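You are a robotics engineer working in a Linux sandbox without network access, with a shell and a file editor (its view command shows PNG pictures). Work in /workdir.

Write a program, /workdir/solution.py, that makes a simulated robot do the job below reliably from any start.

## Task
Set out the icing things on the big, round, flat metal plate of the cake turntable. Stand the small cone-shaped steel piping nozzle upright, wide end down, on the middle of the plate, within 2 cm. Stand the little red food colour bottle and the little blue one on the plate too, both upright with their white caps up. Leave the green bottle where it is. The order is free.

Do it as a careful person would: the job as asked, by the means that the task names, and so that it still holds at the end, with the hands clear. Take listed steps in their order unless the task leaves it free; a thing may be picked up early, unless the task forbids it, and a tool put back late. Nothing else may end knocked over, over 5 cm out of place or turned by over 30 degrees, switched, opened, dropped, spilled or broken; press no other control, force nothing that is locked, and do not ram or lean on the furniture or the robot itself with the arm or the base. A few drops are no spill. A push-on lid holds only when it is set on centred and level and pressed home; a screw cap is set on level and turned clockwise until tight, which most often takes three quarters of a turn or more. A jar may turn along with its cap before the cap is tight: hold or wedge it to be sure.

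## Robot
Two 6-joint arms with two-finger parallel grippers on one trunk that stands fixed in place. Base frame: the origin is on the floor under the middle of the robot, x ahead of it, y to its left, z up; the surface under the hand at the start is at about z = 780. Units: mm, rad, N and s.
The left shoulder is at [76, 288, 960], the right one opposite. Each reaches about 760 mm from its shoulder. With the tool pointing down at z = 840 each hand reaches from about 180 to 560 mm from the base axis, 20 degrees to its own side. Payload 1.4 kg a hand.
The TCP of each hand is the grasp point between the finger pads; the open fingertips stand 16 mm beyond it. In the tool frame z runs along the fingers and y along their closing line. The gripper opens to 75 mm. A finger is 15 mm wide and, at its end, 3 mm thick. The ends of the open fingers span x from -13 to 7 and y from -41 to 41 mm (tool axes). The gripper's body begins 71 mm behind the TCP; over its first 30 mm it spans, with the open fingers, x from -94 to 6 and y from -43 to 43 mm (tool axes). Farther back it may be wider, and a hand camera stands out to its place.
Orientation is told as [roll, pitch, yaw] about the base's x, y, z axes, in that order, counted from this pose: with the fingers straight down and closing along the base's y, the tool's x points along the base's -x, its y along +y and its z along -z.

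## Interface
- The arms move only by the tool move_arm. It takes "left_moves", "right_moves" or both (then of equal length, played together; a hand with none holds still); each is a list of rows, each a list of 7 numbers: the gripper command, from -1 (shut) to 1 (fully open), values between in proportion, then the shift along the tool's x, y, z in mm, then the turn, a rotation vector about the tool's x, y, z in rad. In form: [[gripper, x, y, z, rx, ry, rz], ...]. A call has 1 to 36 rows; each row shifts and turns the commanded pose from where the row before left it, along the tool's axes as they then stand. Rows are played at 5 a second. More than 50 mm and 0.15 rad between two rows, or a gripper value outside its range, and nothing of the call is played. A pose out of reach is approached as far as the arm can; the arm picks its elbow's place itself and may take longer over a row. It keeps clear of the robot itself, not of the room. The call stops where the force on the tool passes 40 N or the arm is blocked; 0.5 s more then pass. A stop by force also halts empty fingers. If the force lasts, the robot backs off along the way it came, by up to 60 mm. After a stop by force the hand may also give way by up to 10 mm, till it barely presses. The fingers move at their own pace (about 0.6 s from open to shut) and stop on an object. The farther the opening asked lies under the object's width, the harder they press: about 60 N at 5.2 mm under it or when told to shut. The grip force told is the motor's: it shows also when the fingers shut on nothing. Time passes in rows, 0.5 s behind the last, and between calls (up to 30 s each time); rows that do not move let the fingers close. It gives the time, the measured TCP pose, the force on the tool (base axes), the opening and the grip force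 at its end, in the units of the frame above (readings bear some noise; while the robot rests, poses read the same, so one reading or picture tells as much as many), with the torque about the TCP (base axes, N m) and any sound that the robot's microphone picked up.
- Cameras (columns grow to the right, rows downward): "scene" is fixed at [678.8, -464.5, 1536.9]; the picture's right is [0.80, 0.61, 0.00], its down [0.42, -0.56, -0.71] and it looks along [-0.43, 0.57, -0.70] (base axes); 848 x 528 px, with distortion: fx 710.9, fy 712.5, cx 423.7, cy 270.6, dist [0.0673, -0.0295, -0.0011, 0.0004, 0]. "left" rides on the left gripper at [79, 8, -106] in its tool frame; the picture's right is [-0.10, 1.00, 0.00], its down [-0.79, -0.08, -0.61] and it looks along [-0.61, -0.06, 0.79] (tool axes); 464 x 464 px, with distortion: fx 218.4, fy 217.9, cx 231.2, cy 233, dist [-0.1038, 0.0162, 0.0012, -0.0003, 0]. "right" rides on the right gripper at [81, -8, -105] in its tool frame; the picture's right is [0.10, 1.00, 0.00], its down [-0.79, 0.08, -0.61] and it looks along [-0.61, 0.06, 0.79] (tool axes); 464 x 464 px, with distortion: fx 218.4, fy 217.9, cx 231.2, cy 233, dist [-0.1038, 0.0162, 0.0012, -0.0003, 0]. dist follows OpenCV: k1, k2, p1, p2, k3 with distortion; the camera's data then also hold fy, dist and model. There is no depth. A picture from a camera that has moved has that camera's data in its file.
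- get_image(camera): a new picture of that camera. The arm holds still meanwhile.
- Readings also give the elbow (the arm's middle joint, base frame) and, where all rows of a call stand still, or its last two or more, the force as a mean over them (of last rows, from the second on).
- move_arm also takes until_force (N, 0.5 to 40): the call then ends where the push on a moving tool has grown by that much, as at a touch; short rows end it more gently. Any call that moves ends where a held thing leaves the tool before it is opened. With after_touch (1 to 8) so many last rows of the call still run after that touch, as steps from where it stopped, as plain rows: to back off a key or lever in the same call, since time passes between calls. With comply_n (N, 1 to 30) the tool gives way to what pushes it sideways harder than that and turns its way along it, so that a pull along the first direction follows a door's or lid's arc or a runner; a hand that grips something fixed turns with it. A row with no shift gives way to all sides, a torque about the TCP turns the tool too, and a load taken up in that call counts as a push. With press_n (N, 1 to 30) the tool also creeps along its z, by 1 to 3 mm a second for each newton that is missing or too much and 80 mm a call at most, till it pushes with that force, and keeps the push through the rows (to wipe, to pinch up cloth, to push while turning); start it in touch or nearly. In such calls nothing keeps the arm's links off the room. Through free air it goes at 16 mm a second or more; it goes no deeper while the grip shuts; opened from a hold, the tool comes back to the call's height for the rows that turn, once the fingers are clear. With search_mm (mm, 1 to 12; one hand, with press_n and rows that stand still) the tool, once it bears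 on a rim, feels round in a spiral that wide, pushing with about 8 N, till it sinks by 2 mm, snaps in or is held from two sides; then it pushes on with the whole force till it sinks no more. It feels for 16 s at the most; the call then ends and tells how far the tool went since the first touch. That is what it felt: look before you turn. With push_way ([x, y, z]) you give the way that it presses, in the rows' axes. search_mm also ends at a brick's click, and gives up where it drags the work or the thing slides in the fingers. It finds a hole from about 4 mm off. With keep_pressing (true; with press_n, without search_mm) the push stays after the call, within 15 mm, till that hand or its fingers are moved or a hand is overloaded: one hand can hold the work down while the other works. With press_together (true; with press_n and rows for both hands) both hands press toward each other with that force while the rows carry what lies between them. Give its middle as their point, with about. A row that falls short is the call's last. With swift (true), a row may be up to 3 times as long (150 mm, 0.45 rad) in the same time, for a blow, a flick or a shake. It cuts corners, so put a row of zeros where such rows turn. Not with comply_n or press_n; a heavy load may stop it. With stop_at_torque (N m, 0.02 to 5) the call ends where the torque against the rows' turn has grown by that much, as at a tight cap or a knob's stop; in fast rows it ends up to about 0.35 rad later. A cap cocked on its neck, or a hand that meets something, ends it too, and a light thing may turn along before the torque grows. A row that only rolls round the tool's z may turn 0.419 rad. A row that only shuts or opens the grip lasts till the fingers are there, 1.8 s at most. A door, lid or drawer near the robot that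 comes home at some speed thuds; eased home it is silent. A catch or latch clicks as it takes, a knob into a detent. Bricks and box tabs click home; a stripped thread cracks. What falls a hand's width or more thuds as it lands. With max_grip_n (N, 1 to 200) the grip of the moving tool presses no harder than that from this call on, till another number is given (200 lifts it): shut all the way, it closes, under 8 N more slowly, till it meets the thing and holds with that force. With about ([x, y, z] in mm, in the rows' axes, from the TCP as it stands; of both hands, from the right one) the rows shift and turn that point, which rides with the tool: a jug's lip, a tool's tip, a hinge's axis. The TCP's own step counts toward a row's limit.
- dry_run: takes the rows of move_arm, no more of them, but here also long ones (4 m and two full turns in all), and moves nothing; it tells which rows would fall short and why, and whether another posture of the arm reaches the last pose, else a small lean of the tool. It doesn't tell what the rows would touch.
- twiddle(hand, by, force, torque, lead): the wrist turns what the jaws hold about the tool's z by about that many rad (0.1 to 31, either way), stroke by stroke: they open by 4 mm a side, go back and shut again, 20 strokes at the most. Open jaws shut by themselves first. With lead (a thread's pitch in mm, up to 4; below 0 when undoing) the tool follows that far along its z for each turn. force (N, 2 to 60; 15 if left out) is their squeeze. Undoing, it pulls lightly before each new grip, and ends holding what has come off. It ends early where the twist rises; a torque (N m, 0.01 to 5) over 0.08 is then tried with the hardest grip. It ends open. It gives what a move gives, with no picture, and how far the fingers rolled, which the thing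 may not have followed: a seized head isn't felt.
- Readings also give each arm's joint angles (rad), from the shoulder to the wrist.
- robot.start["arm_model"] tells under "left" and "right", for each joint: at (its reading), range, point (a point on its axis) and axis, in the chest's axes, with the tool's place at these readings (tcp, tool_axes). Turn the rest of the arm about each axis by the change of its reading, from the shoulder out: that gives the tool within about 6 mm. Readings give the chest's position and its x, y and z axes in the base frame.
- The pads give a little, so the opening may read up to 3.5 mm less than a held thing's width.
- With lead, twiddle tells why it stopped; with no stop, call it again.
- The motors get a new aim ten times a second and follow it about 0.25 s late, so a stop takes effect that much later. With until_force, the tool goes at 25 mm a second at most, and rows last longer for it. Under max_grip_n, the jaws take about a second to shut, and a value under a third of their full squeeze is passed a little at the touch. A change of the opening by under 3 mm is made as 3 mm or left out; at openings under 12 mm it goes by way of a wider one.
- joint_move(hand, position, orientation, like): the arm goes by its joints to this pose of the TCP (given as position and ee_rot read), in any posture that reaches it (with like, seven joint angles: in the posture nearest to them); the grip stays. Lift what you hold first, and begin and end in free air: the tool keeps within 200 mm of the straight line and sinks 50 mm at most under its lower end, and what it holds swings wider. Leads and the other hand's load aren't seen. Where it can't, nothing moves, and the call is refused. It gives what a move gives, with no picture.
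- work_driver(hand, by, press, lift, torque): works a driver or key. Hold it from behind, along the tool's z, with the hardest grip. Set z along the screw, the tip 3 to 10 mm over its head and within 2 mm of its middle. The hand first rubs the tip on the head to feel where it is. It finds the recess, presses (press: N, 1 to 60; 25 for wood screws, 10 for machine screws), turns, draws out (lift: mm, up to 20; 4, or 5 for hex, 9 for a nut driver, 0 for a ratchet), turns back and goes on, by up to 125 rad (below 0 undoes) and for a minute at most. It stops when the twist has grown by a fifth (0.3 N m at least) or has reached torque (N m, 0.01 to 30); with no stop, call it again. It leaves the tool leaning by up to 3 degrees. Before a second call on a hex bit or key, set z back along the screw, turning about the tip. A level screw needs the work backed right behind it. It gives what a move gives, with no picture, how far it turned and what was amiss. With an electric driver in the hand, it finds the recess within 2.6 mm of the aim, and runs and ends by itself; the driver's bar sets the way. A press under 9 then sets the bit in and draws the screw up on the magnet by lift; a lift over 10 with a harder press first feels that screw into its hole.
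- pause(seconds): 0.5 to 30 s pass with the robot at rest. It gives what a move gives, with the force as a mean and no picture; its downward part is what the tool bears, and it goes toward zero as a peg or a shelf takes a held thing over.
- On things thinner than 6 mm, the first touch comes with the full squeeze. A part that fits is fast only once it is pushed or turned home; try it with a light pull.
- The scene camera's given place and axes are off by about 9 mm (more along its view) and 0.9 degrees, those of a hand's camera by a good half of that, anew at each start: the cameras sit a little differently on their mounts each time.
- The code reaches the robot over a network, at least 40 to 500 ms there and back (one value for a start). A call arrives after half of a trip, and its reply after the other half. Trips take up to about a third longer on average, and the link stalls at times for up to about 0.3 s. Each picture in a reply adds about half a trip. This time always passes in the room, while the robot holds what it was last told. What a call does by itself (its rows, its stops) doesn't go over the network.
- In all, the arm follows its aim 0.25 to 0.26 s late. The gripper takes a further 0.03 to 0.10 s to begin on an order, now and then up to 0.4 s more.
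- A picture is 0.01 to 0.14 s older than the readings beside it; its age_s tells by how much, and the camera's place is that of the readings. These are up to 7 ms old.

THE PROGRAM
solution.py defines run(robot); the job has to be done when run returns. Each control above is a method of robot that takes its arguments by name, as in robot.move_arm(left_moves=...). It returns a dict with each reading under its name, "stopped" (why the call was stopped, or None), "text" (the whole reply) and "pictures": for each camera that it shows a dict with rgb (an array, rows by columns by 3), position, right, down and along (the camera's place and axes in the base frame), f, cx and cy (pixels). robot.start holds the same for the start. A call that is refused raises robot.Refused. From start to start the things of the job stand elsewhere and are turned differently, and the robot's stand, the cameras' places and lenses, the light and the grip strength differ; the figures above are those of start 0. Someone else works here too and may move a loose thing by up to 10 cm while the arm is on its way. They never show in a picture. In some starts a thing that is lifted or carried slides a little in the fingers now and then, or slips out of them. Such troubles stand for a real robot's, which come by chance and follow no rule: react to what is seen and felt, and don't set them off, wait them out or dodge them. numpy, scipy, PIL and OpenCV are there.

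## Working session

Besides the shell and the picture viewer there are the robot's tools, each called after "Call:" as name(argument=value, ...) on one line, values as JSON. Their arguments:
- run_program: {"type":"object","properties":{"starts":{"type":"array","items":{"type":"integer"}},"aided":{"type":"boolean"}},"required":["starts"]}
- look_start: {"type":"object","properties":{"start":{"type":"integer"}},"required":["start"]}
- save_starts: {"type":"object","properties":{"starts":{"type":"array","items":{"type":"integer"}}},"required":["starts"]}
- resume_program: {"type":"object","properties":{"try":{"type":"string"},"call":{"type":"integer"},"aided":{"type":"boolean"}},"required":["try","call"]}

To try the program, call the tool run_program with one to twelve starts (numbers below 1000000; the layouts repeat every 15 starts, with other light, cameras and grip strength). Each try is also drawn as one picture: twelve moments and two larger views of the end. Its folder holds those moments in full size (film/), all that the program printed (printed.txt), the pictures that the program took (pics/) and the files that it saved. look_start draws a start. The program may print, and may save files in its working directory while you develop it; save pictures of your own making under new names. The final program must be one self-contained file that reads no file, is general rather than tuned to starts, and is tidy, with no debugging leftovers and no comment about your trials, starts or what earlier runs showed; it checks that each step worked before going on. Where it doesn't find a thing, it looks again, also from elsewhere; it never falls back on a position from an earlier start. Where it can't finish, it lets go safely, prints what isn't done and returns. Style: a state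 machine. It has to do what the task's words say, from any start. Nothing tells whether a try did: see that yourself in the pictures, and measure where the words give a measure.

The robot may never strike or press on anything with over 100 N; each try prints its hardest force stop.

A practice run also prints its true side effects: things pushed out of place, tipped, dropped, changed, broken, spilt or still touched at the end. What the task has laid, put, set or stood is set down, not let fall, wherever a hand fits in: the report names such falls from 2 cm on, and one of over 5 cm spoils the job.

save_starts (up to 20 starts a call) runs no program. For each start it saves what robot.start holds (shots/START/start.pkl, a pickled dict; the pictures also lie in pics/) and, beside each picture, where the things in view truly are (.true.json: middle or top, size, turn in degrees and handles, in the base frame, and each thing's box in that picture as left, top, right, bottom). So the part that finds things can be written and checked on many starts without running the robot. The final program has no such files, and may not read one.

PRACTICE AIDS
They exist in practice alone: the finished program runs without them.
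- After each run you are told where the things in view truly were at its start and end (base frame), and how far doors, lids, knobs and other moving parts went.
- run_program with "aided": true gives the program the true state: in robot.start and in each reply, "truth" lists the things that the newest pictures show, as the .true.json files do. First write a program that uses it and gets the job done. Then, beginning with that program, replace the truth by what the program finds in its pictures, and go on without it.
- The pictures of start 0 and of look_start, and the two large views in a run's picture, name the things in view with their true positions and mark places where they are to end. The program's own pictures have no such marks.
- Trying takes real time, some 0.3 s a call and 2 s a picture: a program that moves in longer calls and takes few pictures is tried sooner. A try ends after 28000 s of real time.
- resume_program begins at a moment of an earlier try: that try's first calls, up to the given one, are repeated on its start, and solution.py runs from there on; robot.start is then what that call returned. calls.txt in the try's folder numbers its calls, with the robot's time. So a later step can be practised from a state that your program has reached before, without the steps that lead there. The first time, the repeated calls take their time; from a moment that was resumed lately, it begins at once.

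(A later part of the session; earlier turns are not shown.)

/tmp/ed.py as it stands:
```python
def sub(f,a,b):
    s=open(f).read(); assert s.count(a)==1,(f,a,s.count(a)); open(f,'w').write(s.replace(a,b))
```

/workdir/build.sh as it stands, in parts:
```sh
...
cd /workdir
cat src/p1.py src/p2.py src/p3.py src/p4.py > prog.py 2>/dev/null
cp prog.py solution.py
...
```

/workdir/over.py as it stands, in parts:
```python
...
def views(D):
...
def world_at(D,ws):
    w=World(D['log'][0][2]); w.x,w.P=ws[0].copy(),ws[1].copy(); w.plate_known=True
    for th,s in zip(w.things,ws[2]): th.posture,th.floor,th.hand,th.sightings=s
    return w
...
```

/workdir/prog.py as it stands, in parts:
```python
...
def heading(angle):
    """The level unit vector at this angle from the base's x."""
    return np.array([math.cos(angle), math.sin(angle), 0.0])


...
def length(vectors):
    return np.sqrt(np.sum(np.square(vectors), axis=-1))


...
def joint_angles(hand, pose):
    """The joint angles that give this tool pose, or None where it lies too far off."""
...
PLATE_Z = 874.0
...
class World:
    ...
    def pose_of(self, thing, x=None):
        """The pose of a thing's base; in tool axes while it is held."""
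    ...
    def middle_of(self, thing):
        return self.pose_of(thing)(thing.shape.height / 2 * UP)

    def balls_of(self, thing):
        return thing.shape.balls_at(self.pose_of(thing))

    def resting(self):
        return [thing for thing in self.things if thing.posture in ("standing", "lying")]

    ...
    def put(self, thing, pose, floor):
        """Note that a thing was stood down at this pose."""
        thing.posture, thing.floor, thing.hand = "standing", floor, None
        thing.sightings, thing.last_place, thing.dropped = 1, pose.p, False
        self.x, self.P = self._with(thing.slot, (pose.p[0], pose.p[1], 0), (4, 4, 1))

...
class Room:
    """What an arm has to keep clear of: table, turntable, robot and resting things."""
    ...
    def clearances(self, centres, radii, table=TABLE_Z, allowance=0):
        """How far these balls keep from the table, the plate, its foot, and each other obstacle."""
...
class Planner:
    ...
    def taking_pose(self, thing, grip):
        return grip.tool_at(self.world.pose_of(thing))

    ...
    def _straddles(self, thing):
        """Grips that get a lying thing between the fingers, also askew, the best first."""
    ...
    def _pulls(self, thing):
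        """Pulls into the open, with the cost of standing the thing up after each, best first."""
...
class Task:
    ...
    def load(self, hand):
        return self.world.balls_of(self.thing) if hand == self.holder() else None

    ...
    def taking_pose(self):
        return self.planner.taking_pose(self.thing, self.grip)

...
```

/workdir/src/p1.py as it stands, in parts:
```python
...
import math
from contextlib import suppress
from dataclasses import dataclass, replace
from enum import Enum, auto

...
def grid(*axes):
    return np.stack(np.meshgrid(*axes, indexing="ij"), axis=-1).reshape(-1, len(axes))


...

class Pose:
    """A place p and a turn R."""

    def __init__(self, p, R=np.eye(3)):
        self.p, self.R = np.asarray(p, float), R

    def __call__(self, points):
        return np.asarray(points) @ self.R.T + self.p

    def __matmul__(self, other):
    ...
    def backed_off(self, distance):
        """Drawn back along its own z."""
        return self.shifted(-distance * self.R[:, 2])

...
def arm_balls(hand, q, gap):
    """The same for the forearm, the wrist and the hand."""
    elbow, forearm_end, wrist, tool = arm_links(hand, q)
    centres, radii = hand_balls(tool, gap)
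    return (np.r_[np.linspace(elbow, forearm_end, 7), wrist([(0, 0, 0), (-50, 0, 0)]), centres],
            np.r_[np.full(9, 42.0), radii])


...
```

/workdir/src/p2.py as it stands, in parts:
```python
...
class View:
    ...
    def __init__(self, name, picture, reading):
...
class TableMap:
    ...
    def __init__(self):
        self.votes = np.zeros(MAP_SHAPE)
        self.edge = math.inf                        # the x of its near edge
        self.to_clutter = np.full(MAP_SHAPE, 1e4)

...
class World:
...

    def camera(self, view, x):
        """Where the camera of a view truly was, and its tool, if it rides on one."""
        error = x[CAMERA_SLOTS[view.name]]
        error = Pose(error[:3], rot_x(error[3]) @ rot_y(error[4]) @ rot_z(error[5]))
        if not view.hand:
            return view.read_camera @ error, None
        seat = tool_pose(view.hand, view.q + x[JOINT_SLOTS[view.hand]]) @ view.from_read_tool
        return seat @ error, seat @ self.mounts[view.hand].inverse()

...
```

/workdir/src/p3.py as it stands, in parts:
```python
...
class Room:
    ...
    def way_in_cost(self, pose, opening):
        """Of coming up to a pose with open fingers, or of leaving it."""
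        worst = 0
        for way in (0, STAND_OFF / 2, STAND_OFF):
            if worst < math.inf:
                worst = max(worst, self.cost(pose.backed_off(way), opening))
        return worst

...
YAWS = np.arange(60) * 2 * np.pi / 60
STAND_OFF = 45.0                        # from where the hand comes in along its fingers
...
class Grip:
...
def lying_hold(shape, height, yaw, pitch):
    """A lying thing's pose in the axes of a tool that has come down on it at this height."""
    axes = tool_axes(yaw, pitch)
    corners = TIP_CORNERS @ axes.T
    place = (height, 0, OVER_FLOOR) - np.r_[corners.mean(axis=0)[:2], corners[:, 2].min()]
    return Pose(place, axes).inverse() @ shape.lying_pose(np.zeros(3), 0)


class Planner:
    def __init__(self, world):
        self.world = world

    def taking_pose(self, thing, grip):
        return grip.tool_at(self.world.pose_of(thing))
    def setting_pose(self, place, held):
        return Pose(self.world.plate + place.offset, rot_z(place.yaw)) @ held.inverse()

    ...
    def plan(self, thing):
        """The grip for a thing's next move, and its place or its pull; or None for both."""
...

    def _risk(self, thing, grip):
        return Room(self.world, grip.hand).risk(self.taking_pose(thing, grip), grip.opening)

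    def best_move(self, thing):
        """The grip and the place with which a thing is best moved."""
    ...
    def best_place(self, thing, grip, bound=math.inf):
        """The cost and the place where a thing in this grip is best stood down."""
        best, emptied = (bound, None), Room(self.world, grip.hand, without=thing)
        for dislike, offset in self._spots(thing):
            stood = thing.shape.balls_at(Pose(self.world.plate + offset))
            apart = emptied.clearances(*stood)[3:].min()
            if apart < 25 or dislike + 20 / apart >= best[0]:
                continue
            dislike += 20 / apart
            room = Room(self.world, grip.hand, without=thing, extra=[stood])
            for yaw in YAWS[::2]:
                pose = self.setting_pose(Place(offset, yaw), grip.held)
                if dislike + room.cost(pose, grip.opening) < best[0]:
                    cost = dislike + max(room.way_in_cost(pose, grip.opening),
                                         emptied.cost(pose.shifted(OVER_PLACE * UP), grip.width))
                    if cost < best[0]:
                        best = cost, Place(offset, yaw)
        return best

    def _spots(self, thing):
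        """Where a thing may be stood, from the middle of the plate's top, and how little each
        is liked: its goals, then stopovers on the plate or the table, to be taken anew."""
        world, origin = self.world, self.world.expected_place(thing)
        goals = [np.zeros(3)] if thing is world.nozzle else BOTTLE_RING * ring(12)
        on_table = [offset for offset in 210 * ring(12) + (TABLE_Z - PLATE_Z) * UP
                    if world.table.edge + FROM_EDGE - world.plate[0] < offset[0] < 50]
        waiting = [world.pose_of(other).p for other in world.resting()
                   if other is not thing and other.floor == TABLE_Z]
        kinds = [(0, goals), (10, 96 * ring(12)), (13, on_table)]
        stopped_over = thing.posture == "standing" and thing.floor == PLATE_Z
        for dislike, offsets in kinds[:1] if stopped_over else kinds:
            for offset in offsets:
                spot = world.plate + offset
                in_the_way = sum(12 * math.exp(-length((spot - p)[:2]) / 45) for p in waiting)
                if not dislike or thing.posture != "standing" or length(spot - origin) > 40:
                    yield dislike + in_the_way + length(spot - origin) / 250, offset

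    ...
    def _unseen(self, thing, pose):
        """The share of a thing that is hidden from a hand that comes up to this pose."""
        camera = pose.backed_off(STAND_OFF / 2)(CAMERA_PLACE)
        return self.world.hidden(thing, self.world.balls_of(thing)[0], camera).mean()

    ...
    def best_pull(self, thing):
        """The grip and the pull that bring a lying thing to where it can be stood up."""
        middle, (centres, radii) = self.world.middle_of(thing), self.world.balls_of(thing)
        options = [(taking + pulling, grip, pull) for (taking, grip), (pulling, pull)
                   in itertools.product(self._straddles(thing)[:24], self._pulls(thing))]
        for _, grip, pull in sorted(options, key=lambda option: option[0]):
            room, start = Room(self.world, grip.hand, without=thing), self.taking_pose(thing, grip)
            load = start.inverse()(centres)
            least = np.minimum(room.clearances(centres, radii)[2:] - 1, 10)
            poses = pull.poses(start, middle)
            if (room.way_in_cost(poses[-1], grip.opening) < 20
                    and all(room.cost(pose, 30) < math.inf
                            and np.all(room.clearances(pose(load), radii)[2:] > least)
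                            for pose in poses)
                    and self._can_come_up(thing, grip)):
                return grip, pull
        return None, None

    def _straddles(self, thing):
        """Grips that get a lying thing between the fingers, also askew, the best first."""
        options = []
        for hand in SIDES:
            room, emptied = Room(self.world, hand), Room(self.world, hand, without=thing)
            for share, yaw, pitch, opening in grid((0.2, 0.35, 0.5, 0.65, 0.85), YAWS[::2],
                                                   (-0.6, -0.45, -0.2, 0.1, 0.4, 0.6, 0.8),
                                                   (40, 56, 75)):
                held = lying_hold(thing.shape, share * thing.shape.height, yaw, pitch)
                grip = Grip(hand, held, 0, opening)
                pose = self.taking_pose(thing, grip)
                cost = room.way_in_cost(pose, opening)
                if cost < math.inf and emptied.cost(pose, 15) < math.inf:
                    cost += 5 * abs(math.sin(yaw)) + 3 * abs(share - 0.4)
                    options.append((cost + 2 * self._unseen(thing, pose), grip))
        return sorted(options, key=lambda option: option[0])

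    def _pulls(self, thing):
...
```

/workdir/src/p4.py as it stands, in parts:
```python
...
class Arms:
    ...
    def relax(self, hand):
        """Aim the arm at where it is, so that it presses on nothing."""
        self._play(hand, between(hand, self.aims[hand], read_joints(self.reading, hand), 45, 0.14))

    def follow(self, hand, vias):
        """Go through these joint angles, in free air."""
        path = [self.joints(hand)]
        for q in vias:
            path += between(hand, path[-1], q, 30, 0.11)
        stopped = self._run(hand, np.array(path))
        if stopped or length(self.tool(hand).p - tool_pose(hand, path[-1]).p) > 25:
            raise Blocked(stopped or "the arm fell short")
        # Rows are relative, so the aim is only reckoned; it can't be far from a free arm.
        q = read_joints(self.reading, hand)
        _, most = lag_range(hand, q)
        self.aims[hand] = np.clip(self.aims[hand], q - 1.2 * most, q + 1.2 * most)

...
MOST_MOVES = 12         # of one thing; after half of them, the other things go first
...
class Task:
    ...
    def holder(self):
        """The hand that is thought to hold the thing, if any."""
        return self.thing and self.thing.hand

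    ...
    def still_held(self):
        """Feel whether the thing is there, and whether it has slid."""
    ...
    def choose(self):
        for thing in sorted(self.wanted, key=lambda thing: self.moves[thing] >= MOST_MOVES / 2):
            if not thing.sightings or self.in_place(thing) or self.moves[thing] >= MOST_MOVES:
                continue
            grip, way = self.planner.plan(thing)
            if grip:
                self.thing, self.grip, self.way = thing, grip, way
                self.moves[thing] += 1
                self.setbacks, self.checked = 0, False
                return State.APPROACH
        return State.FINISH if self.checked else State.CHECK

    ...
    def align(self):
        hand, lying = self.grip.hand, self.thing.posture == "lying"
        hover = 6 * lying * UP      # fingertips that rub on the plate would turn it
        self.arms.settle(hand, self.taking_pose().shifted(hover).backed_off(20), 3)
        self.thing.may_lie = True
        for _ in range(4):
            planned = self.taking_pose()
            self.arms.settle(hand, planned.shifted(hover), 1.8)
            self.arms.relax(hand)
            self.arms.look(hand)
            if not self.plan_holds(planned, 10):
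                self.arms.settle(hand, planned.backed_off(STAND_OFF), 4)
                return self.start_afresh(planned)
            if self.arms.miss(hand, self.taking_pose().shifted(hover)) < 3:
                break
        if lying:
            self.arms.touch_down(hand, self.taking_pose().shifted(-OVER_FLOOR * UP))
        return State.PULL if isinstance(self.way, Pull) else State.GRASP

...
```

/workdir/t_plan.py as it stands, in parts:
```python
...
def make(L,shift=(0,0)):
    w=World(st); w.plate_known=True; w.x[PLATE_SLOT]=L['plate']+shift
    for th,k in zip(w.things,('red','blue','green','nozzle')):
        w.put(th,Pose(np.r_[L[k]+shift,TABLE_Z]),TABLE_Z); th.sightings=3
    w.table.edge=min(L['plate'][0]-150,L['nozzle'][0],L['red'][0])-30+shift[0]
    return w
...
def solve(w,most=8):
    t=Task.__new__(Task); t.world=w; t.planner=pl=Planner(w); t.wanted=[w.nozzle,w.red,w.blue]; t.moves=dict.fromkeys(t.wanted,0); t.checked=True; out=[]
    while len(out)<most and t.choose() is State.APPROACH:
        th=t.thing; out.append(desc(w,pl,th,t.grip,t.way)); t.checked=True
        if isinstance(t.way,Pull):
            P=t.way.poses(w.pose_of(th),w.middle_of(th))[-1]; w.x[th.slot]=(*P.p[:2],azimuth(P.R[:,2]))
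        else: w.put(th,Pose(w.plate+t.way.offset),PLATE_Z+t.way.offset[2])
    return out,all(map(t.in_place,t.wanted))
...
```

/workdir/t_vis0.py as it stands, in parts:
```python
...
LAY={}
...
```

```bash
cd /workdir && sed -n 420,790p src/p2.py; cat t_pull.py; cat t_lieplan.py
```

```text
        eye = pose.inverse()(camera.p)
        if item is FINGERS:
            points, tangents = fingers_outline(view.gap)
        elif item is TURNTABLE:
            points, tangents = turntable_outline(eye)
        else:
            points, tangents = bottle_outline(eye) if item.colour else nozzle_outline(eye)
        into_camera = camera.inverse() @ pose
        pixels = view.project(into_camera(points))
        way = view.project(into_camera(points + 0.01 * tangents)) - pixels
        normals = way[:, ::-1] * (1, -1) / (length(way)[:, None] + 1e-12)
        keep = np.ones(len(points), bool)
        if item is not FINGERS:
            keep = view.shows(pixels) & (into_camera(points)[:, 2] > 40)
            if item is not TURNTABLE and item.posture == "held":
                ahead, aside, _ = self.pose_of(item, x)(points).T
                keep |= (ahead > 4) | (np.abs(aside) < view.gap / 2 - 1)
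            keep &= ~self.hidden(item, pose(points), camera.p)
        return Outline(points[keep], pixels[keep], normals[keep], keep.mean() if len(keep) else 0)

    def _slopes(self, view, item, points, x, slots=None):
        """How the pixels of the points move with each number of the filter."""
        if not slots:
            slots = [CAMERA_SLOTS[view.name]] + ([JOINT_SLOTS[view.hand]] if view.hand else [])
            if item is not FINGERS:
                slots.append(PLATE_SLOT if item is TURNTABLE else item.slot)
        pixels = self._pixels(view, item, points, x)
        slopes = np.zeros((len(points), 2, len(x)))
        for index in np.r_[tuple(slots)]:
            nudged = x.copy()
            nudged[index] += 1e-4
            slopes[..., index] = (self._pixels(view, item, points, nudged) - pixels) / 1e-4
        return slopes

    def _search(self, view, item, x, P):
        """The state, among the likely ones, that lays the item's outline best on edges."""
        outline = self._outline(view, item, x)
        if len(outline.points) < 8:
            return x
        slopes = self._slopes(view, item, outline.points, x)
        root = np.linalg.cholesky(P + 1e-12 * np.eye(len(x)))
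        across = np.einsum("nc,nci->ni", outline.normals, slopes) @ root
        _, sizes, modes = np.linalg.svd(across, full_matrices=False)
        sizes = sizes[:4] / math.sqrt(len(across))
        counts = np.minimum(np.round(3 * sizes / 0.9), (16, 16, 5, 2)).astype(int)
        sigmas = grid(*(np.linspace(-3, 3, 2 * n + 1) * (n > 0) for n in counts))
        sigmas = sigmas[length(sigmas) < 3.6]
        changes = sigmas @ (root @ modes[:4].T).T
        pixels = outline.pixels + np.tensordot(changes, slopes, axes=(1, 2))
        scores = (view.agreement(pixels, outline.normals)
                  * (item is FINGERS or view.shows(pixels))).mean(axis=1)
        return x + changes[np.argmax(scores - 0.005 * dot(sigmas, sigmas))]

    def _fit(self, view, item, prior, P):
        """Lay the item's outline on the picture: an iterated update of the filter."""
        x = self._search(view, item, prior, P)
        for reach in (4, 3, 2, 2):
            outline = self._outline(view, item, x)
            if len(outline.points) < 10:
                return Fit(0, prior, P)
            edges, trust = view.nearest_edges(outline.pixels, outline.normals, reach)
            misses = dot(edges - outline.pixels, outline.normals)
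            slopes = self._slopes(view, item, outline.points, x)
            H = np.einsum("nc,nci->ni", outline.normals, slopes)
            weights = trust / (1 + (2.5 * misses / reach) ** 2) / (0.5 ** 2 * max(1, len(H) / 20))
            gain = P @ H.T @ np.linalg.inv(H @ P @ H.T + np.diag(1 / (weights + 1e-6)))
            x = prior + gain @ (misses + H @ (x - prior))
        after = P - gain @ H @ P
        return Fit(self._score(view, item, x), x, (after + after.T) / 2)

    def _score(self, view, item, x, least_likeness=0):
        """How well the picture bears out that the item is where the state has it, up to 1."""
        outline = self._outline(view, item, x)
        if len(outline.points) < 10:
            return 0
        score = view.agreement(outline.pixels, outline.normals).mean()
        if item is FINGERS or item is TURNTABLE:
            return score
        return score * max(self._likeness(view, item, x), least_likeness)

    def _likeness(self, view, thing, x):
        """Whether a bottle has its colour, though not on its cap, and the nozzle has none."""
        pose, camera = self._frames(view, thing, x)
        facing = heading(azimuth(pose.inverse()(camera.p)))

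        def share(mask, heights, radius):
            points = np.array(heights)[:, None] * UP + radius * facing
            pixels = self._pixels(view, thing, points, x)
            shown = view.shows(pixels) | (thing.posture == "held")
            pixels = pixels[shown & ~self.hidden(thing, pose(points), camera.p)]
            return view.sample(mask, pixels).mean() if len(pixels) else 0

        if thing.colour:
            return (min(1, 1.6 * share(view.colours[thing.colour], (4, 8, 33, 36, 39, 42), 10))
                    * (1 - share(view.vivid, (60, 64, 68), 0)))
        return 1 - share(view.vivid, (6, 12, 18, 24), 0)

    def _distinctness(self, view, thing, x):
        """The nozzle has no colour to tell it by: standing, its open tip must be dark,
        and lying, it must stand out from the ground."""
        if thing.colour:
            return 1
        if thing.posture == "lying":
            return np.clip(0.3 + 1.4 * view.contrast(self._outline(view, thing, x)), 0, 1)
        tip = 0.9 * ring(8) + (NOZZLE.height - 0.5) * UP
        wall = 5.5 * ring(8) + 24 * UP
        tip, wall = (view.sample(view.light, self._pixels(view, thing, points, x))
                     for points in (tip, wall))
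        return min(1, 0.4 + np.median(wall) - tip.min())

    # ---- taking in a picture

    def update(self, view):
        """Take in a picture, and tell which things it showed."""
        if view.hand:
            self._update_hand(view)
        self._mask_arms(view)
        seen = set()
        for thing in self.things:
            if thing.posture == "held":
                if thing.hand == view.hand and self._track_held(view, thing):
                    seen.add(thing)
                self._mask_held(view, thing)
        self._update_plate(view)
        if not self.plate_known:
            return seen
        seen |= {thing for thing in self.resting() if self._track(view, thing)}
        for thing in self.things:
            if thing not in seen and thing.posture != "held":
                missed = self._should_show(view, thing)
                if self._find(view, thing, anywhere=missed or not thing.sightings):
                    seen.add(thing)
                elif missed:
                    self.doubt(thing)
        for thing in seen:
            thing.sightings += 1
            if thing.sightings > 1 and thing.posture != "held":
                thing.last_place = self.pose_of(thing).p
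        self._update_maps(view)
        return seen

    def _update_maps(self, view):
        camera = self.camera(view, self.x)[0]

        def sight(spots, farthest):
            ahead = camera.inverse()(spots)
            pixels = view.project(ahead)
            return pixels, (view.shows(pixels) & (length(ahead) < farthest)
                            & (ahead[:, 2] > 0.7 * length(ahead))
                            & ~self.hidden(None, spots, camera.p))

        _, shown = sight(self.plate + SEARCH_OFFSETS, SEEING_RANGE - 50)
        self.unseen[shown] *= 0.15
        pixels, shown = sight(MAP_SPOTS, 2 * (camera.p[2] - TABLE_Z))
        shown &= length((MAP_SPOTS - self.plate)[:, :2]) > PLATE_RADIUS
        self.table.vote(shown, view.sample(view.wood, pixels))

    def _update_hand(self, view):
        """The joints' errors change with the posture; the fingers tell how the camera sits."""
        hand, slot = view.hand, JOINT_SLOTS[view.hand]
        travel = min(length(view.q - self.last_q[hand]), 1.5)
        self.P[slot, slot] += np.diag(np.square(JOINT_DRIFT)) * (0.1 + travel)
        self.last_q[hand] = view.q
        if self.finger_fits[hand] < 3 and view.gap > 70:
            self.finger_fits[hand] += self._take(self._fit(view, FINGERS, self.x, self.P), 0.5)

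    def _mask_arms(self, view):
        camera, _ = self.camera(view, self.x)
        for hand in SIDES:
            gap = view.reading[hand + "_finger_gap"]
            if hand == view.hand:
                for part in hand_parts(gap):
                    corners = np.int32(np.rint(self._pixels(view, FINGERS, part, self.x)))
                    cv2.fillConvexPoly(view.free, cv2.convexHull(corners), 0)
            else:
                balls = arm_balls(hand, self.joints(hand, view.reading), gap)
                view.mask_balls(camera, *balls, margin=8)
        view.free = cv2.erode(view.free, np.ones((5, 5), np.uint8))

    def _mask_held(self, view, thing):
        tool = tool_pose(thing.hand, self.joints(thing.hand, view.reading))
        balls = thing.shape.balls_at(tool @ self.pose_of(thing))
        view.mask_balls(self.camera(view, self.x)[0], *balls, margin=4)

    def _update_plate(self, view):
        if self.plate_known:
            self._take(self._fit(view, TURNTABLE, self.x, self.P), 0.5)
        else:
            self.plate_known = self._take(self._find_plate(view), 0.5)

    def _take(self, fit, least):
        """Accept a fit if it scores more than this, and tell whether it did."""
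        if fit.score > least:
            self._accept(fit)
        return bool(fit.score > least)

    def _track(self, view, thing):
        """Look for a thing where it is thought to be."""
        if self._outline(view, thing, self.x).share < 0.4:
            return False
        fit = self._fit(view, thing, self.x, self.P)
        if fit.score and thing.sightings > 1:   # a clear outline will do where a shadow dulls it
            fit.score = self._score(view, thing, fit.x, least_likeness=0.6)
        elif thing.posture == "lying":
            fit.score *= self._distinctness(view, thing, fit.x)
        return self._take(fit, TRACK_SCORE)

    def _track_held(self, view, thing):
        """Look for a held thing where it sat, and then ever further from there."""
        best = self._fit(view, thing, self.x, self.P)
        for looseness in (1, 2.5):
            if looseness == 1 or best.score < 0.5:
                slid = self._fit(view, thing, self.x, self._loosened(thing, looseness))
                if slid.score > best.score + 0.12 and self._fills_gap(thing, slid.x, view.gap):
                    best = slid
        return self._take(best, TRACK_SCORE)

    def _gripped_at(self, thing, x=None):
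        """How high the fingertips are on a held thing."""
        return self.pose_of(thing, x).inverse()(TIP_CORNERS)[:, 2].min()

    def _fills_gap(self, thing, x, gap):
        """Whether a held thing is as wide at the fingertips as they are apart."""
        height, width_at = self._gripped_at(thing, x), thing.shape.width_at
        return height > -10 and width_at(height + 4) - 2.5 < gap < width_at(height - 4) + 2.5

    def _loosened(self, thing, looseness=1):
        """The filter's spread if a held thing has slid, or has swung round the pads."""
        pose = self.pose_of(thing)
        along, arm = pose.R[:, 2], pose.p - PAD
        ways = np.array([(6 * along[0], 6 * along[2], 0), (1.5 * along[2], -1.5 * along[0], 0),
                         (0.15 * arm[2], -0.15 * arm[0], 0.15)])
        P = self.P.copy()
        P[thing.slot, thing.slot] += looseness ** 2 * ways.T @ ways
        return P

    def _should_show(self, view, thing):
        """Whether a picture must have shown a thing, if it is where it is thought to be."""
        if thing.posture is None or not view.hand:
            return False
        pose, camera = self._frames(view, thing, self.x)
        return length(pose.p - camera.p) < 380 and self._outline(view, thing, self.x).share > 0.75

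    def _find(self, view, thing, anywhere):
        """Look for a thing all over a picture, or as far as someone may have moved it."""
        before, place = (thing.posture, thing.floor), self.x[thing.slot][:2]
        postures = ("standing", "lying") if thing.may_lie and anywhere else ("standing",)
        best, least = None, FIND_SCORE if anywhere else FIND_SCORE + 0.15
        for thing.posture, thing.floor in itertools.product(postures, (TABLE_Z, PLATE_Z)):
            finder = self._find_lying if thing.posture == "lying" else self._find_standing
            for fit in finder(view, thing):
                moved = length(fit.x[thing.slot][:2] - place)
                score = (fit.score * self._distinctness(view, thing, fit.x)
                         - self._surprise(thing, fit.x))
                if (score > least and (anywhere or 15 < moved < FARTHEST_MOVE)
                        and self._is_credible(view, thing, fit.x)):
                    best, least = (thing.posture, thing.floor, fit), score
        thing.posture, thing.floor = best[:2] if best else before
        if best:
            thing.sightings = 0
            self._accept(best[2])
        return bool(best)

    def _surprise(self, thing, x):
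        """What is taken off the score of a find for being in an unlikely place."""
        middle = self.pose_of(thing, x)(thing.shape.height / 2 * UP)
        way = 0 if thing.colour else length((middle - self.expected_place(thing))[:2])
        return (max(0, way - 150) / 1200
                + 0.12 * sum(length(middle - phantom) < 25 for phantom in self.phantoms))

    def _is_credible(self, view, thing, x):
        """Whether enough of a thing shows, and it doesn't lie within something else."""
        centres, radii = thing.shape.balls_at(self.pose_of(thing, x))
        for other in self.resting():
            if other is not thing and other.sightings > 1:
                if np.min(cdist(self.balls_of(other)[0], centres) - radii) < 5:
                    return False
        least = 0.88 if thing.posture == "lying" and not thing.colour else 0.5
        return (self.may_rest_at(centres.mean(axis=0), thing.floor)
                and self._outline(view, thing, x).share > least)

    def _find_plate(self, view):
        camera, _ = self.camera(view, self.x)
        xs, ys = (np.arange(low + 100, high - 100, 4) for low, high in zip(*WORK_AREA))
        spots = grid(xs, ys, (PLATE_Z,))
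        rim = spots[:, None] + PLATE_RADIUS * ring(40)
        pixels = view.project(camera.inverse()(rim))
        way = np.roll(pixels, 1, axis=1) - np.roll(pixels, -1, axis=1)
        normals = way[..., ::-1] * (1, -1) / (length(way)[..., None] + 1e-9)
        scores = (view.agreement(pixels, normals) * view.shows(pixels)).mean(axis=1)
        fits = []
        for _ in range(3):
            spot = spots[scores.argmax()]
            scores[length(spots - spot) < 40] = -1
            fit = self._fit(view, TURNTABLE, *self._with(PLATE_SLOT, spot[:2], (20, 20)))
            if self._outline(view, TURNTABLE, fit.x).share > 0.4:
                fits.append(fit)
        return max(fits, key=lambda fit: fit.score, default=Fit(0, self.x, self.P))

    def _blobs(self, view, thing):
        """Pixels that may show a thing, the likeliest first: a bottle's colour,
        the dark hole of the standing nozzle, the steel of the lying one."""
        if thing.colour:
            mask = cv2.morphologyEx(np.uint8(view.colours[thing.colour]) * view.free,
                                    cv2.MORPH_CLOSE, np.ones((3, 3), np.uint8))
            _, _, stats, middles = cv2.connectedComponentsWithStats(mask)
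            areas = stats[1:, cv2.CC_STAT_AREA]
            return middles[1:][np.argsort(-areas)][:np.sum(areas > 15)]
        if thing.posture == "standing":
            kernel = cv2.getStructuringElement(cv2.MORPH_ELLIPSE, (11, 11))
            odd, blur = cv2.morphologyEx(view.light, cv2.MORPH_BLACKHAT, kernel), 1
        else:
            ground = np.log(cv2.medianBlur(np.uint8(view.rgb), 45) + np.float32(20))
            odd, blur = np.minimum(colour_distance(view.log, ground), 0.5), 3
        odd = cv2.GaussianBlur(odd, (0, 0), blur) * view.free
        peaks = (odd == cv2.dilate(odd, np.ones((4 * blur + 3,) * 2))) & (odd > 0.15)
        rows, columns = np.nonzero(peaks)
        return np.c_[columns, rows][np.argsort(-odd[rows, columns])]

    def may_rest_at(self, spot, floor):
        radius = length(spot[:2] - self.x[PLATE_SLOT])
        if floor == PLATE_Z:
            return radius < PLATE_RADIUS
        return (FOOT_RADIUS < radius < 480 and np.all(spot[:2] > WORK_AREA[0])
                and np.all(spot[:2] < WORK_AREA[1]))

    def _spots(self, view, thing, height):
        """Where the blobs lie if they are this high over the floor, and how far off that is."""
        camera, blobs = self.camera(view, self.x)[0], self._blobs(view, thing)
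        if not len(blobs) or camera.p[2] < thing.floor + height:
            return []
        rays = view.rays(blobs) @ camera.R.T
        rays = rays[rays[:, 2] < -0.05]
        spots = camera.p + rays * (thing.floor + height - camera.p[2]) / rays[:, 2:]
        return [(spot[:2], length(spot - camera.p))
                for spot in spots if self.may_rest_at(spot, thing.floor)]

    def _find_standing(self, view, thing):
        """A bottle's blob is all of its body, or only what is above the label."""
        heights, spread = ((28, 36, 43), 10) if thing.colour else ((thing.shape.height,), 3)
        for height in heights:
            for spot, distance in self._spots(view, thing, height)[:25 // len(heights)]:
                spreads = np.array([spread, spread, 1]) * max(1, distance / 900)
                yield self._fit(view, thing, *self._with(thing.slot, (*spot, 0), spreads))

    def _find_lying(self, view, thing):
        """Try all azimuths on a grid round each blob, and fit the best of these."""
        farthest, most = (1500, 3) if thing.colour else (SEEING_RANGE, 30)
        spots = [spot for spot, distance in self._spots(view, thing, 12) if distance < farthest]
        shifts = grid(*[np.arange(-21, 22, 2.5)] * 2)
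        guesses, x = [], self.x.copy()
        for spot, angle in itertools.product(spots[:most], np.arange(24) * np.pi / 12):
            x[thing.slot] = (*(spot - 20 * heading(angle)[:2]), angle)
            outline = self._outline(view, thing, x)
            if outline.share > (0.4 if thing.colour else 0.7):
                slopes = self._slopes(view, thing, outline.points, x, [thing.slot])
                pixels = outline.pixels + np.einsum(
                    "nci,si->snc", slopes[..., thing.slot][..., :2], shifts)
                scores = (view.agreement(pixels, outline.normals) * view.shows(pixels)).mean(axis=1)
                x[thing.slot][:2] += shifts[scores.argmax()]
                looks = self._likeness(view, thing, x) * self._distinctness(view, thing, x)
                guesses.append((scores.max() * looks, *x[thing.slot]))
        for _, *guess in sorted(guesses, reverse=True)[:6]:
            yield self._fit(view, thing, *self._with(thing.slot, guess, (3, 3, 0.12)))

import sys,pickle,time,collections
from prog import *
from over import views,world_at
np.set_printoptions(suppress=True, linewidth=200, precision=1)
D=pickle.load(open(f'runs/{sys.argv[1]}/log.pkl','rb'))
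ws=[v for v in views(D) if v[0]<=int(sys.argv[2])][-1][4]; w=world_at(D,ws); th=getattr(w,sys.argv[3])
w.table.edge=float(sys.argv[4]); p=Planner(w); print(w.plate,w.middle_of(th),length((w.middle_of(th)-w.plate)[:2]))
t=time.time(); print(p.best_move(th),time.time()-t)
S=p._straddles(th); print(len(S),[(round(c,1),g.hand,g.opening) for c,g in S[:8]],time.time()-t)
P=p._pulls(th); print(len(P),[(round(c,1),q.shift[:2],round(q.turn,1)) for c,q in P[:8]],time.time()-t)
middle,(centres,radii)=w.middle_of(th),w.balls_of(th); C=collections.Counter()
for (_,grip),(_,pull) in itertools.product(S[:6],P[:60]):
    room,start=Room(w,grip.hand,without=th),p.taking_pose(th,grip); load=start.inverse()(centres)
    least=np.minimum(room.clearances(centres,radii)[2:]-1,10); poses=pull.poses(start,middle)
    C[room.way_in_cost(poses[-1],grip.opening)<20, all(room.cost(q,30)<math.inf for q in poses), all(np.all(room.clearances(q(load),radii)[2:]>least) for q in poses)]+=1
print(C,[bool(p._can_come_up(th,g)) for _,g in S[:6]])
print(p.best_pull(th),time.time()-t)
from t_plan import *
import t_plan
rng=np.random.default_rng(int(sys.argv[1])); n=0; good=0
while n<int(sys.argv[2]):
    s=int(rng.integers(15)); w=make(LAY[s]); k=0; order=[w.nozzle,w.red,w.blue]; th=order[k]
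    Planner(w)
    for t,o in list(zip(order,[(0,0,0),(-34,59,0),(-34,-59,0)])):
        if t is not th: 
            if order.index(t)<k: w.put(t,Pose(w.plate+o),PLATE_Z); t.sightings=3
    p0=w.pose_of(th).p; mode=rng.integers(3); ang=rng.uniform(0,2*np.pi)
    if mode==0: spot=p0+rng.uniform(20,70)*heading(rng.uniform(0,7)); fl=TABLE_Z
    elif mode==1: spot=w.plate+rng.uniform(0,115)*heading(rng.uniform(0,7)); fl=PLATE_Z
    else: spot=w.plate+rng.uniform(105,220)*heading(rng.uniform(1.2,5.1)); fl=TABLE_Z
    if spot[0]<min(p0[0],w.plate[0]-130)-20: continue
    th.posture,th.floor='lying',fl; w.x[th.slot]=(*(spot-th.shape.height/2*heading(ang))[:2],ang)
    if Room(w,'left',without=th).clearances(*w.balls_of(th))[2:].min()<0: continue
    n+=1; t0=time.time()
    t=Task.__new__(Task); t.world=w; t.planner=pl=Planner(w); t.wanted=[th]; t.moves={th:0}; t.checked=True; out=[]
    e=w.table.edge; bare=(MAP_SPOTS[:,0]>e)&~((MAP_SPOTS[:,0]>395)&(MAP_SPOTS[:,0]<695)&(MAP_SPOTS[:,1]>max(415,w.plate[1]+240)))
    for _ in range(2): w.table.vote(np.ones(len(bare),bool),bare)
    rel=spot-w.plate
    while len(out)<6 and t.choose() is State.APPROACH:
        out.append(desc(w,pl,th,t.grip,t.way)[4:]); t.checked=True
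        if isinstance(t.way,Pull):
            P=t.way.poses(w.pose_of(th),w.middle_of(th))[-1]; w.x[th.slot]=(*P.p[:2],azimuth(P.R[:,2]))
        else: w.put(th,Pose(w.plate+t.way.offset),PLATE_Z+t.way.offset[2]); th.sightings=3
    ok=t.in_place(th); good+=ok
    print(s,th.name[:3],'ok' if ok else 'FAIL',f'{time.time()-t0:.0f}s z{fl:.0f} r{length(rel[:2]):.0f}@{np.degrees(azimuth(rel)):.0f} a{np.degrees(ang):.0f}:',' | '.join(o.replace('  ',' ') for o in out),flush=True)
print(good,n)
```

```bash
cd /workdir && cat > t_pull2.py <<'EOF'
import sys,pickle,time,collections
from prog import *
from over import views,world_at
np.set_printoptions(suppress=True, linewidth=200, precision=1)
D=pickle.load(open(f'runs/{sys.argv[1]}/log.pkl','rb'))
ws=[v for v in views(D) if v[0]<=int(sys.argv[2])][-1][4]; w=world_at(D,ws); th=getattr(w,sys.argv[3])
w.table.edge=float(sys.argv[4]); p=Planner(w); print(w.plate,w.middle_of(th),length((w.middle_of(th)-w.plate)[:2]), th.posture, th.floor, w.x[th.slot])
for o in w.resting(): print(o.name,o.posture,w.pose_of(o).p)
middle,(centres,radii)=w.middle_of(th),w.balls_of(th)
room=Room(w,'left',without=th)
print(room.clearances(centres,radii))
S=p._straddles(th)
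for c,g in S[:24:2]:
    P=p.taking_pose(th,g); print(round(c,1),g.hand,g.opening,P.p,np.round(P.R[:,2],2).tolist(),np.round(joint_angles(g.hand,P),2).tolist())
P=p._pulls(th)
for c,q in P[:12]: print(round(c,1),q.shift[:2],round(q.turn,1))
EOF
python3 t_pull2.py 039_start69 246 nozzle 308; cat t_plan.py
```

```text
[487.9 150.9 874. ] [537.9 165.7 881.3] 52.114115006244376 lying 874.0 [524.1 149.9   0.9]
red bottle standing [ 356.8 -109.9  780. ]
blue bottle standing [453.2 -46.7 780. ]
green bottle standing [670.2 -90.8 780. ]
piping nozzle lying [524.1 149.9 885. ]
[ 91.3  -2.7  10.8 349.2 413.9 596.7 505.  300.2 202.5 266.8]
2.4 left 75.0 [527.4 153.7 893.6] [0.37, 0.43, -0.83] [0.42, 0.77, 1.13, 1.05, 2.14, 1.21]
2.5 left 75.0 [531.6 158.5 893.6] [0.37, 0.43, -0.83] [0.4, 0.78, 1.11, 1.04, 2.14, 1.2]
2.6 left 75.0 [530.1 156.7 892.5] [0.47, 0.54, -0.7] [0.47, 0.73, 1.26, 0.91, 2.34, 1.23]
2.7 left 75.0 [533.4 160.5 894.1] [0.26, 0.29, -0.92] [0.33, 0.86, 0.93, 1.2, 1.94, 1.16]
2.8 left 75.0 [523.2 148.9 893.6] [0.37, 0.43, -0.83] [0.43, 0.76, 1.14, 1.05, 2.14, 1.23]
2.9 left 75.0 [535.8 163.3 893.6] [0.37, 0.43, -0.83] [0.39, 0.78, 1.1, 1.04, 2.14, 1.18]
2.9 left 75.0 [532.4 159.5 894.3] [0.13, 0.15, -0.98] [0.44, 0.81, 1.08, 1.2, 1.76, -1.85]
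3.0 left 75.0 [534.3 161.6 892.5] [0.47, 0.54, -0.7] [0.46, 0.73, 1.25, 0.9, 2.34, 1.21]
3.0 left 75.0 [528.5 154.9 894.7] [0.37, 0.43, -0.83] [0.57, 0.77, 1.32, 0.95, 2.16, -1.75]
3.1 left 56.0 [527.4 153.7 893.6] [0.37, 0.43, -0.83] [0.42, 0.77, 1.13, 1.05, 2.14, 1.21]
3.1 left 56.0 [525.9 151.9 892.5] [0.47, 0.54, -0.7] [0.48, 0.73, 1.26, 0.92, 2.34, 1.25]
3.2 left 75.0 [532.7 159.7 894.7] [0.37, 0.43, -0.83] [0.55, 0.77, 1.32, 0.94, 2.16, -1.77]
9.1 [-45.   0.] 0.5
9.3 [-31.8 -31.8] 0.5
9.5 [-77.9  45. ] 0.5
9.6 [-90.   0.] 0.5
9.7 [-77.9 -45. ] 0.5
9.9 [-45.  -77.9] 0.5
10.3 [-31.8  31.8] 1.0
10.6 [-77.9  45. ] 1.0
11.1 [0. 0.] -3.1
11.1 [0. 0.] 3.1
11.7 [-31.8 -31.8] -3.1
11.7 [-31.8 -31.8] 3.1
import sys,time,pickle
from t_vis0 import *
st=pickle.load(open('shots/0/start.pkl','rb'))
def make(L,shift=(0,0)):
    w=World(st); w.plate_known=True; w.x[PLATE_SLOT]=L['plate']+shift
    for th,k in zip(w.things,('red','blue','green','nozzle')):
        w.put(th,Pose(np.r_[L[k]+shift,TABLE_Z]),TABLE_Z); th.sightings=3
    w.table.edge=min(L['plate'][0]-150,L['nozzle'][0],L['red'][0])-30+shift[0]
    return w
def desc(w,pl,th,g,p):
    pose=pl.taking_pose(th,g); pitch=math.atan2(g.held.R[0,2],g.held.R[2,2])%(2*math.pi)-math.pi
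    if isinstance(p,Pull): return f'{th.name[:3]} PULL {g.hand[0]} op{g.opening:.0f} {p.shift[:2].round()} {np.degrees(p.turn):.0f}'
    r=Room(w,g.hand); q=joint_angles(g.hand,pose); cl=r.arm_clearances(q,g.opening)
    return f'{th.name[:3]} {g.hand[0]} h{g.held.inverse()(PAD)[2]:.0f} op{g.opening} p{pitch:.1f} clr{cl[1:].min():.0f} u{pl._unseen(th,pose):.1f}'+(f' @{np.degrees(azimuth(p.offset)):.0f}' if length(p.offset)<80 else f' RELAY{p.offset.round()}')
def solve(w,most=8):
    t=Task.__new__(Task); t.world=w; t.planner=pl=Planner(w); t.wanted=[w.nozzle,w.red,w.blue]; t.moves=dict.fromkeys(t.wanted,0); t.checked=True; out=[]
    while len(out)<most and t.choose() is State.APPROACH:
        th=t.thing; out.append(desc(w,pl,th,t.grip,t.way)); t.checked=True
        if isinstance(t.way,Pull):
            P=t.way.poses(w.pose_of(th),w.middle_of(th))[-1]; w.x[th.slot]=(*P.p[:2],azimuth(P.R[:,2]))
        else: w.put(th,Pose(w.plate+t.way.offset),PLATE_Z+t.way.offset[2])
    return out,all(map(t.in_place,t.wanted))
if __name__=='__main__':
  shift=np.array([float(sys.argv[1]),0])
  for s in map(int,sys.argv[2:]):
    t0=time.time(); out,ok=solve(make(LAY[s],shift)); print(s,'ok' if ok else 'FAIL',f'{time.time()-t0:.0f}s',' | '.join(out),flush=True)
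```

```bash
cd /workdir && cp -r src src_v4 && cat > /tmp/e1.py <<'EOF'
import sys; sys.path.insert(0,'/tmp')
from ed import sub
sub('src/p1.py','from contextlib import suppress\n','from contextlib import suppress\nfrom copy import copy\n')
sub('src/p1.py','''class Pose:
''','''def ball_distance(a, b):
    """Between two groups of balls, each given as centres and radii."""
    return np.min(cdist(a[0], b[0]) - a[1][:, None] - b[1])


class Pose:
''')
sub('src/p2.py','''    def camera(self, view, x):
''','''    def without(self, gone):
        """The world as it would be if these things were gone."""
        world = copy(self)
        world.things = [thing for thing in self.things if thing not in gone]
        return world

    def camera(self, view, x):
''')
sub('src/p3.py','''    def __init__(self, world):
        self.world = world

''','''    def __init__(self, world, reserved=()):
        self.world = world
        self.reserved = reserved    # groups of balls, in which nothing is to be stood

''')
sub('src/p3.py','''    def _risk(self, thing, grip):
''','''    def make_way(self, thing):
        """The bottle, grip and place of a move that clears the way to a thing; or three None."""
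        world = self.world
        bottles = {world.red, world.blue}.intersection(world.resting()) - {thing}
        bottles = sorted(bottles, key=lambda bottle: length(world.middle_of(bottle)
                                                            - world.middle_of(thing)))
        for gone in itertools.chain(*(itertools.combinations(bottles, n) for n in (1, 2))):
            needed = Planner(world.without(gone))._room_needed(thing)
            for bottle in gone:
                if any(ball_distance(world.balls_of(bottle), balls) < 20 for balls in needed):
                    grip, place = Planner(world, needed).best_move(bottle)
                    if grip:
                        return bottle, grip, place
        return None, None, None

    def _room_needed(self, thing):
        """Groups of balls that cover the arm where it takes a thing and where it leaves it."""
        grip, way = self.plan(thing)
        if not grip:
            return []
        start = self.taking_pose(thing, grip)
        poses = [start, *(way.poses(start, self.world.middle_of(thing)) if isinstance(way, Pull)
                          else [self.setting_pose(way, grip.held)])]
        poses += [pose.backed_off(STAND_OFF) for pose in (poses[0], poses[-1])]
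        return [arm_balls(grip.hand, joint_angles(grip.hand, pose), grip.opening) for pose in poses]

    def _risk(self, thing, grip):
''')
sub('src/p3.py','''            apart = emptied.clearances(*stood)[3:].min()
''','''            apart = min(*emptied.clearances(*stood)[3:],
                        *(ball_distance(stood, balls) for balls in self.reserved))
''')
sub('src/p3.py','''        for dislike, offsets in kinds[:1] if stopped_over else kinds:''','''        for dislike, offsets in kinds[:1] if stopped_over and not self.reserved else kinds:''')
sub('src/p3.py','''[2:] - 1, 10)''','''[2:] - 1, 8)''')
sub('src/p3.py','''            for share, yaw, pitch, opening in grid((0.2, 0.35, 0.5, 0.65, 0.85), YAWS[::2],
                                                   (-0.6, -0.45, -0.2, 0.1, 0.4, 0.6, 0.8),
                                                   (40, 56, 75)):
                held = lying_hold(thing.shape, share * thing.shape.height, yaw, pitch)
                grip = Grip(hand, held, 0, opening)
                pose = self.taking_pose(thing, grip)
                cost = room.way_in_cost(pose, opening)
                if cost < math.inf and emptied.cost(pose, 15) < math.inf:
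                    cost += 5 * abs(math.sin(yaw)) + 3 * abs(share - 0.4)
                    options.append((cost + 2 * self._unseen(thing, pose), grip))
        return sorted(options, key=lambda option: option[0])
''','''            for yaw, pitch in grid(YAWS[::2], (-0.6, -0.45, -0.2, 0.1, 0.4, 0.6, 0.8)):
                best = math.inf, None
                for share, opening in grid((0.2, 0.35, 0.5, 0.65, 0.85), (40, 56, 75)):
                    held = lying_hold(thing.shape, share * thing.shape.height, yaw, pitch)
                    grip = Grip(hand, held, 0, opening)
                    pose = self.taking_pose(thing, grip)
                    cost = (room.way_in_cost(pose, opening)
                            + 5 * abs(math.sin(yaw)) + 3 * abs(share - 0.4))
                    if cost < best[0] and emptied.cost(pose, 15) < math.inf:
                        best = cost, grip
                if best[1]:
                    unseen = self._unseen(thing, self.taking_pose(thing, best[1]))
                    options.append((best[0] + 2 * unseen, best[1]))
        return sorted(options, key=lambda option: option[0])
''')
sub('src/p4.py','''            grip, way = self.planner.plan(thing)
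            if grip:
''','''            grip, way = self.planner.plan(thing)
            if not grip:
                thing, grip, way = self.planner.make_way(thing)
            if grip and self.moves[thing] < MOST_MOVES:
''')
sub('src/p4.py','''        self.arms.relax(hand)
        if self.holder() and self.still_held():
''','''        self.arms.come_to_rest(hand)
        if self.holder() and self.still_held():
''')
sub('src/p4.py','''    def follow(self, hand, vias):
''','''    def come_to_rest(self, hand):
        """Relax, and wait for fingers that are still closing."""
        gap = math.inf
        while self.gap(hand) < gap - 0.5:
            gap = self.gap(hand)
            self.relax(hand)

    def follow(self, hand, vias):
''')
EOF
python3 /tmp/e1.py && ./build.sh && python3 t_pull.py 039_start69 246 nozzle 308 | cut -c1-300; ls runs | tail -30
```

```text
[487.9 150.9 874. ] [537.9 165.7 881.3] 52.114115006244376
(None, None) 0.02352762222290039
55 [(np.float64(2.4), 'left', np.float64(75.0)), (np.float64(2.4), 'left', np.float64(75.0)), (np.float64(2.5), 'left', np.float64(75.0)), (np.float64(2.6), 'left', np.float64(75.0)), (np.float64(2.9), 'right', np.float64(75.0)), (np.float64(2.9), 'left', np.float64(75.0)), (np.float64(3.0), 'left',
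87 [(np.float64(9.1), array([-45.,   0.]), np.float64(0.5)), (np.float64(9.3), array([-31.8, -31.8]), np.float64(0.5)), (np.float64(9.5), array([-77.9,  45. ]), np.float64(0.5)), (np.float64(9.6), array([-90.,   0.]), np.float64(0.5)), (np.float64(9.7), array([-77.9, -45. ]), np.float64(0.5)), (np.f
Counter({(False, False, False): 252, (False, False, True): 72, (False, True, False): 16, (np.True_, True, False): 16, (np.True_, False, False): 4}) [True, True, True, True, True, True]
(Grip(hand='right', held=<prog.Pose object at 0x7f51bcffecf0>, width=0, opening=np.float64(75.0), spin=0.0), Pull(shift=array([-45.,   0.,   0.]), turn=np.float64(0.5235987755982988))) 11.480518102645874
036_start138
036_start139
036_start140
036_start141
036_start142
036_start143
036_start144
036_start145
036_start149
037_start135
038_start142
038_start150
038_start151
038_start152
038_start153
038_start154
038_start155
038_start156
038_start157
038_start158
038_start159
038_start160
039_start112
039_start135
039_start137
039_start154
039_start157
039_start4
039_start46
039_start69
```

```bash
cd /workdir && sed -i 's/\[2:\]-1,10)/[2:]-1,8)/' t_pull.py && cat >> t_pull2.py <<'EOF'
for c,g in S[:8]:
    room,start=Room(w,g.hand,without=th),p.taking_pose(th,g)
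    for _,pull in P[:2]:
        poses=pull.poses(start,middle)
        print(g.hand,round(c,1),pull.shift[:2],round(pull.turn,1),round(room.way_in_cost(poses[-1],g.opening),1),[round(room.cost(q,30),1) for q in poses], np.round(joint_angles(g.hand,poses[-1]),2).tolist())
EOF
python3 t_pull2.py 039_start69 246 nozzle 308 | tail -16 | sed 's/np.float64//g' | cut -c1-220
```

```text
4.9 left 75.0 [522.  158.4 892.5] [0.7, 0.16, -0.7] [0.41, 0.44, 1.79, 0.22, 2.01, 0.47]
5.4 left 75.0 [529.  157.5 894.9] [0.35, 0.26, -0.9] [0.51, 0.64, 1.46, 0.84, 1.98, -2.03]
5.7 right 75.0 [518.7 151.2 892.5] [0.65, 0.3, -0.7] [0.83, 1.13, 0.61, 0.65, 1.85, 0.28]
9.1 [-45.   0.] 0.5
9.3 [-31.8 -31.8] 0.5
9.5 [-77.9  45. ] 0.5
9.6 [-90.   0.] 0.5
9.7 [-77.9 -45. ] 0.5
9.9 [-45.  -77.9] 0.5
10.3 [-31.8  31.8] 1.0
10.6 [-77.9  45. ] 1.0
11.1 [0. 0.] -3.1
11.1 [0. 0.] 3.1
11.7 [-31.8 -31.8] -3.1
11.7 [-31.8 -31.8] 3.1
left 2.4 [-45.   0.] 0.5 inf [(1.9), (1.9), (1.9), (2.0), (2.3), (3.0), inf] [0.46, 0.91, 0.88, 1.53, 2.15, 1.89]Traceback (most recent call last):
  File "/workdir/t_pull2.py", line 21, in <module>
    print(g.hand,round(c,1),pull.shift[:2],round(pull.turn,1),round(room.way_in_cost(poses[-1],g.opening),1),[round(room.cost(q,30),1) for q in poses], np.round(joint_angles(g.hand,poses[-1]),2).tolist())
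                                                                                                                                                        ~~~~~~~~^^^^^^^^^^^^^^^^^^^^^^^^^^^^^^^^^^
    return _wrapfunc(a, 'round', decimals=decimals, out=out)
    return _wrapit(obj, method, *args, **kwds)
    result = getattr(arr, method)(*args, **kwds)
TypeError: unsupported operand type(s) for *: 'NoneType' and 'float'
```

```bash
cd /workdir && cat > t_late.py <<'EOF'
from t_plan import *
rng=np.random.default_rng(int(sys.argv[1])); n=good=0
while n<int(sys.argv[2]):
    s=int(rng.integers(15)); w=make(LAY[s]); out,ok=solve(w)
    r,a=rng.uniform(20,100),rng.uniform(0,2*np.pi)
    p=w.plate+r*heading(a)
    if min(length((p-w.pose_of(b).p)) for b in (w.red,w.blue))<28: continue
    w.put(w.nozzle,Pose(p),PLATE_Z); w.nozzle.sightings=3
    t0=time.time(); out,ok=solve(w); n+=1; good+=ok
    print(s,'ok' if ok else 'FAIL',f'{time.time()-t0:.0f}s r{r:.0f}@{np.degrees(a):.0f} x{p[0]:.0f} y{p[1]:.0f}',' | '.join(out),flush=True)
print(good,n)
EOF
(timeout 560 python3 t_late.py 1 60 > /tmp/late1.txt 2>&1 &) ; timeout 560 python3 t_lieplan.py 1 40 > /tmp/lie1.txt 2>&1; cut -c1-200 /tmp/late1.txt | grep -E 'FAIL|\||^[0-9]+ [0-9]+$|Error'; echo; grep -E 'FAIL|^[0-9]+ [0-9]+$|Error' /tmp/lie1.txt | cut -c1-220; wc -l /tmp/late1.txt /tmp/lie1.txt
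```

```text
7 pip FAIL 13s z874 r17@20 a342: 
KeyError: <prog.Thing object at 0x7f714d985180>
   7 /tmp/late1.txt
  18 /tmp/lie1.txt
  25 total
```

```bash
cd /workdir && cat /tmp/late1.txt | cut -c1-200; tail -5 /tmp/lie1.txt | cut -c1-200; pgrep -fa t_late
```

```text
7 ok 1s r96@52 x682 y176 pip l h16 op50 p0.9 clr5 u0.0 @0
7 ok 2s r96@112 x587 y189 pip l h16 op50 p0.8 clr5 u0.0 @0
13 ok 3s r86@147 x447 y236 pip l h16 op50 p0.2 clr7 u0.0 @0
6 ok 2s r64@10 x543 y161 pip l h16 op50 p0.5 clr5 u0.0 @0
12 ok 3s r63@119 x453 y205 pip l h16 op50 p0.1 clr7 u0.0 @0
11 ok 3s r83@109 x543 y168 pip l h16 op50 p0.5 clr5 u0.0 @0
1 ok 3s r31@145 x495 y14 pip l h16 op50 p0.7 clr5 u0.0 @0
                         ~~~~~~~~^^
  File "/workdir/prog.py", line 1897, in choose
    if grip and self.moves[thing] < MOST_MOVES:
                ~~~~~~~~~~^^^^^^^
KeyError: <prog.Thing object at 0x7f714d985180>
10948 timeout 560 python3 t_late.py 1 60
```

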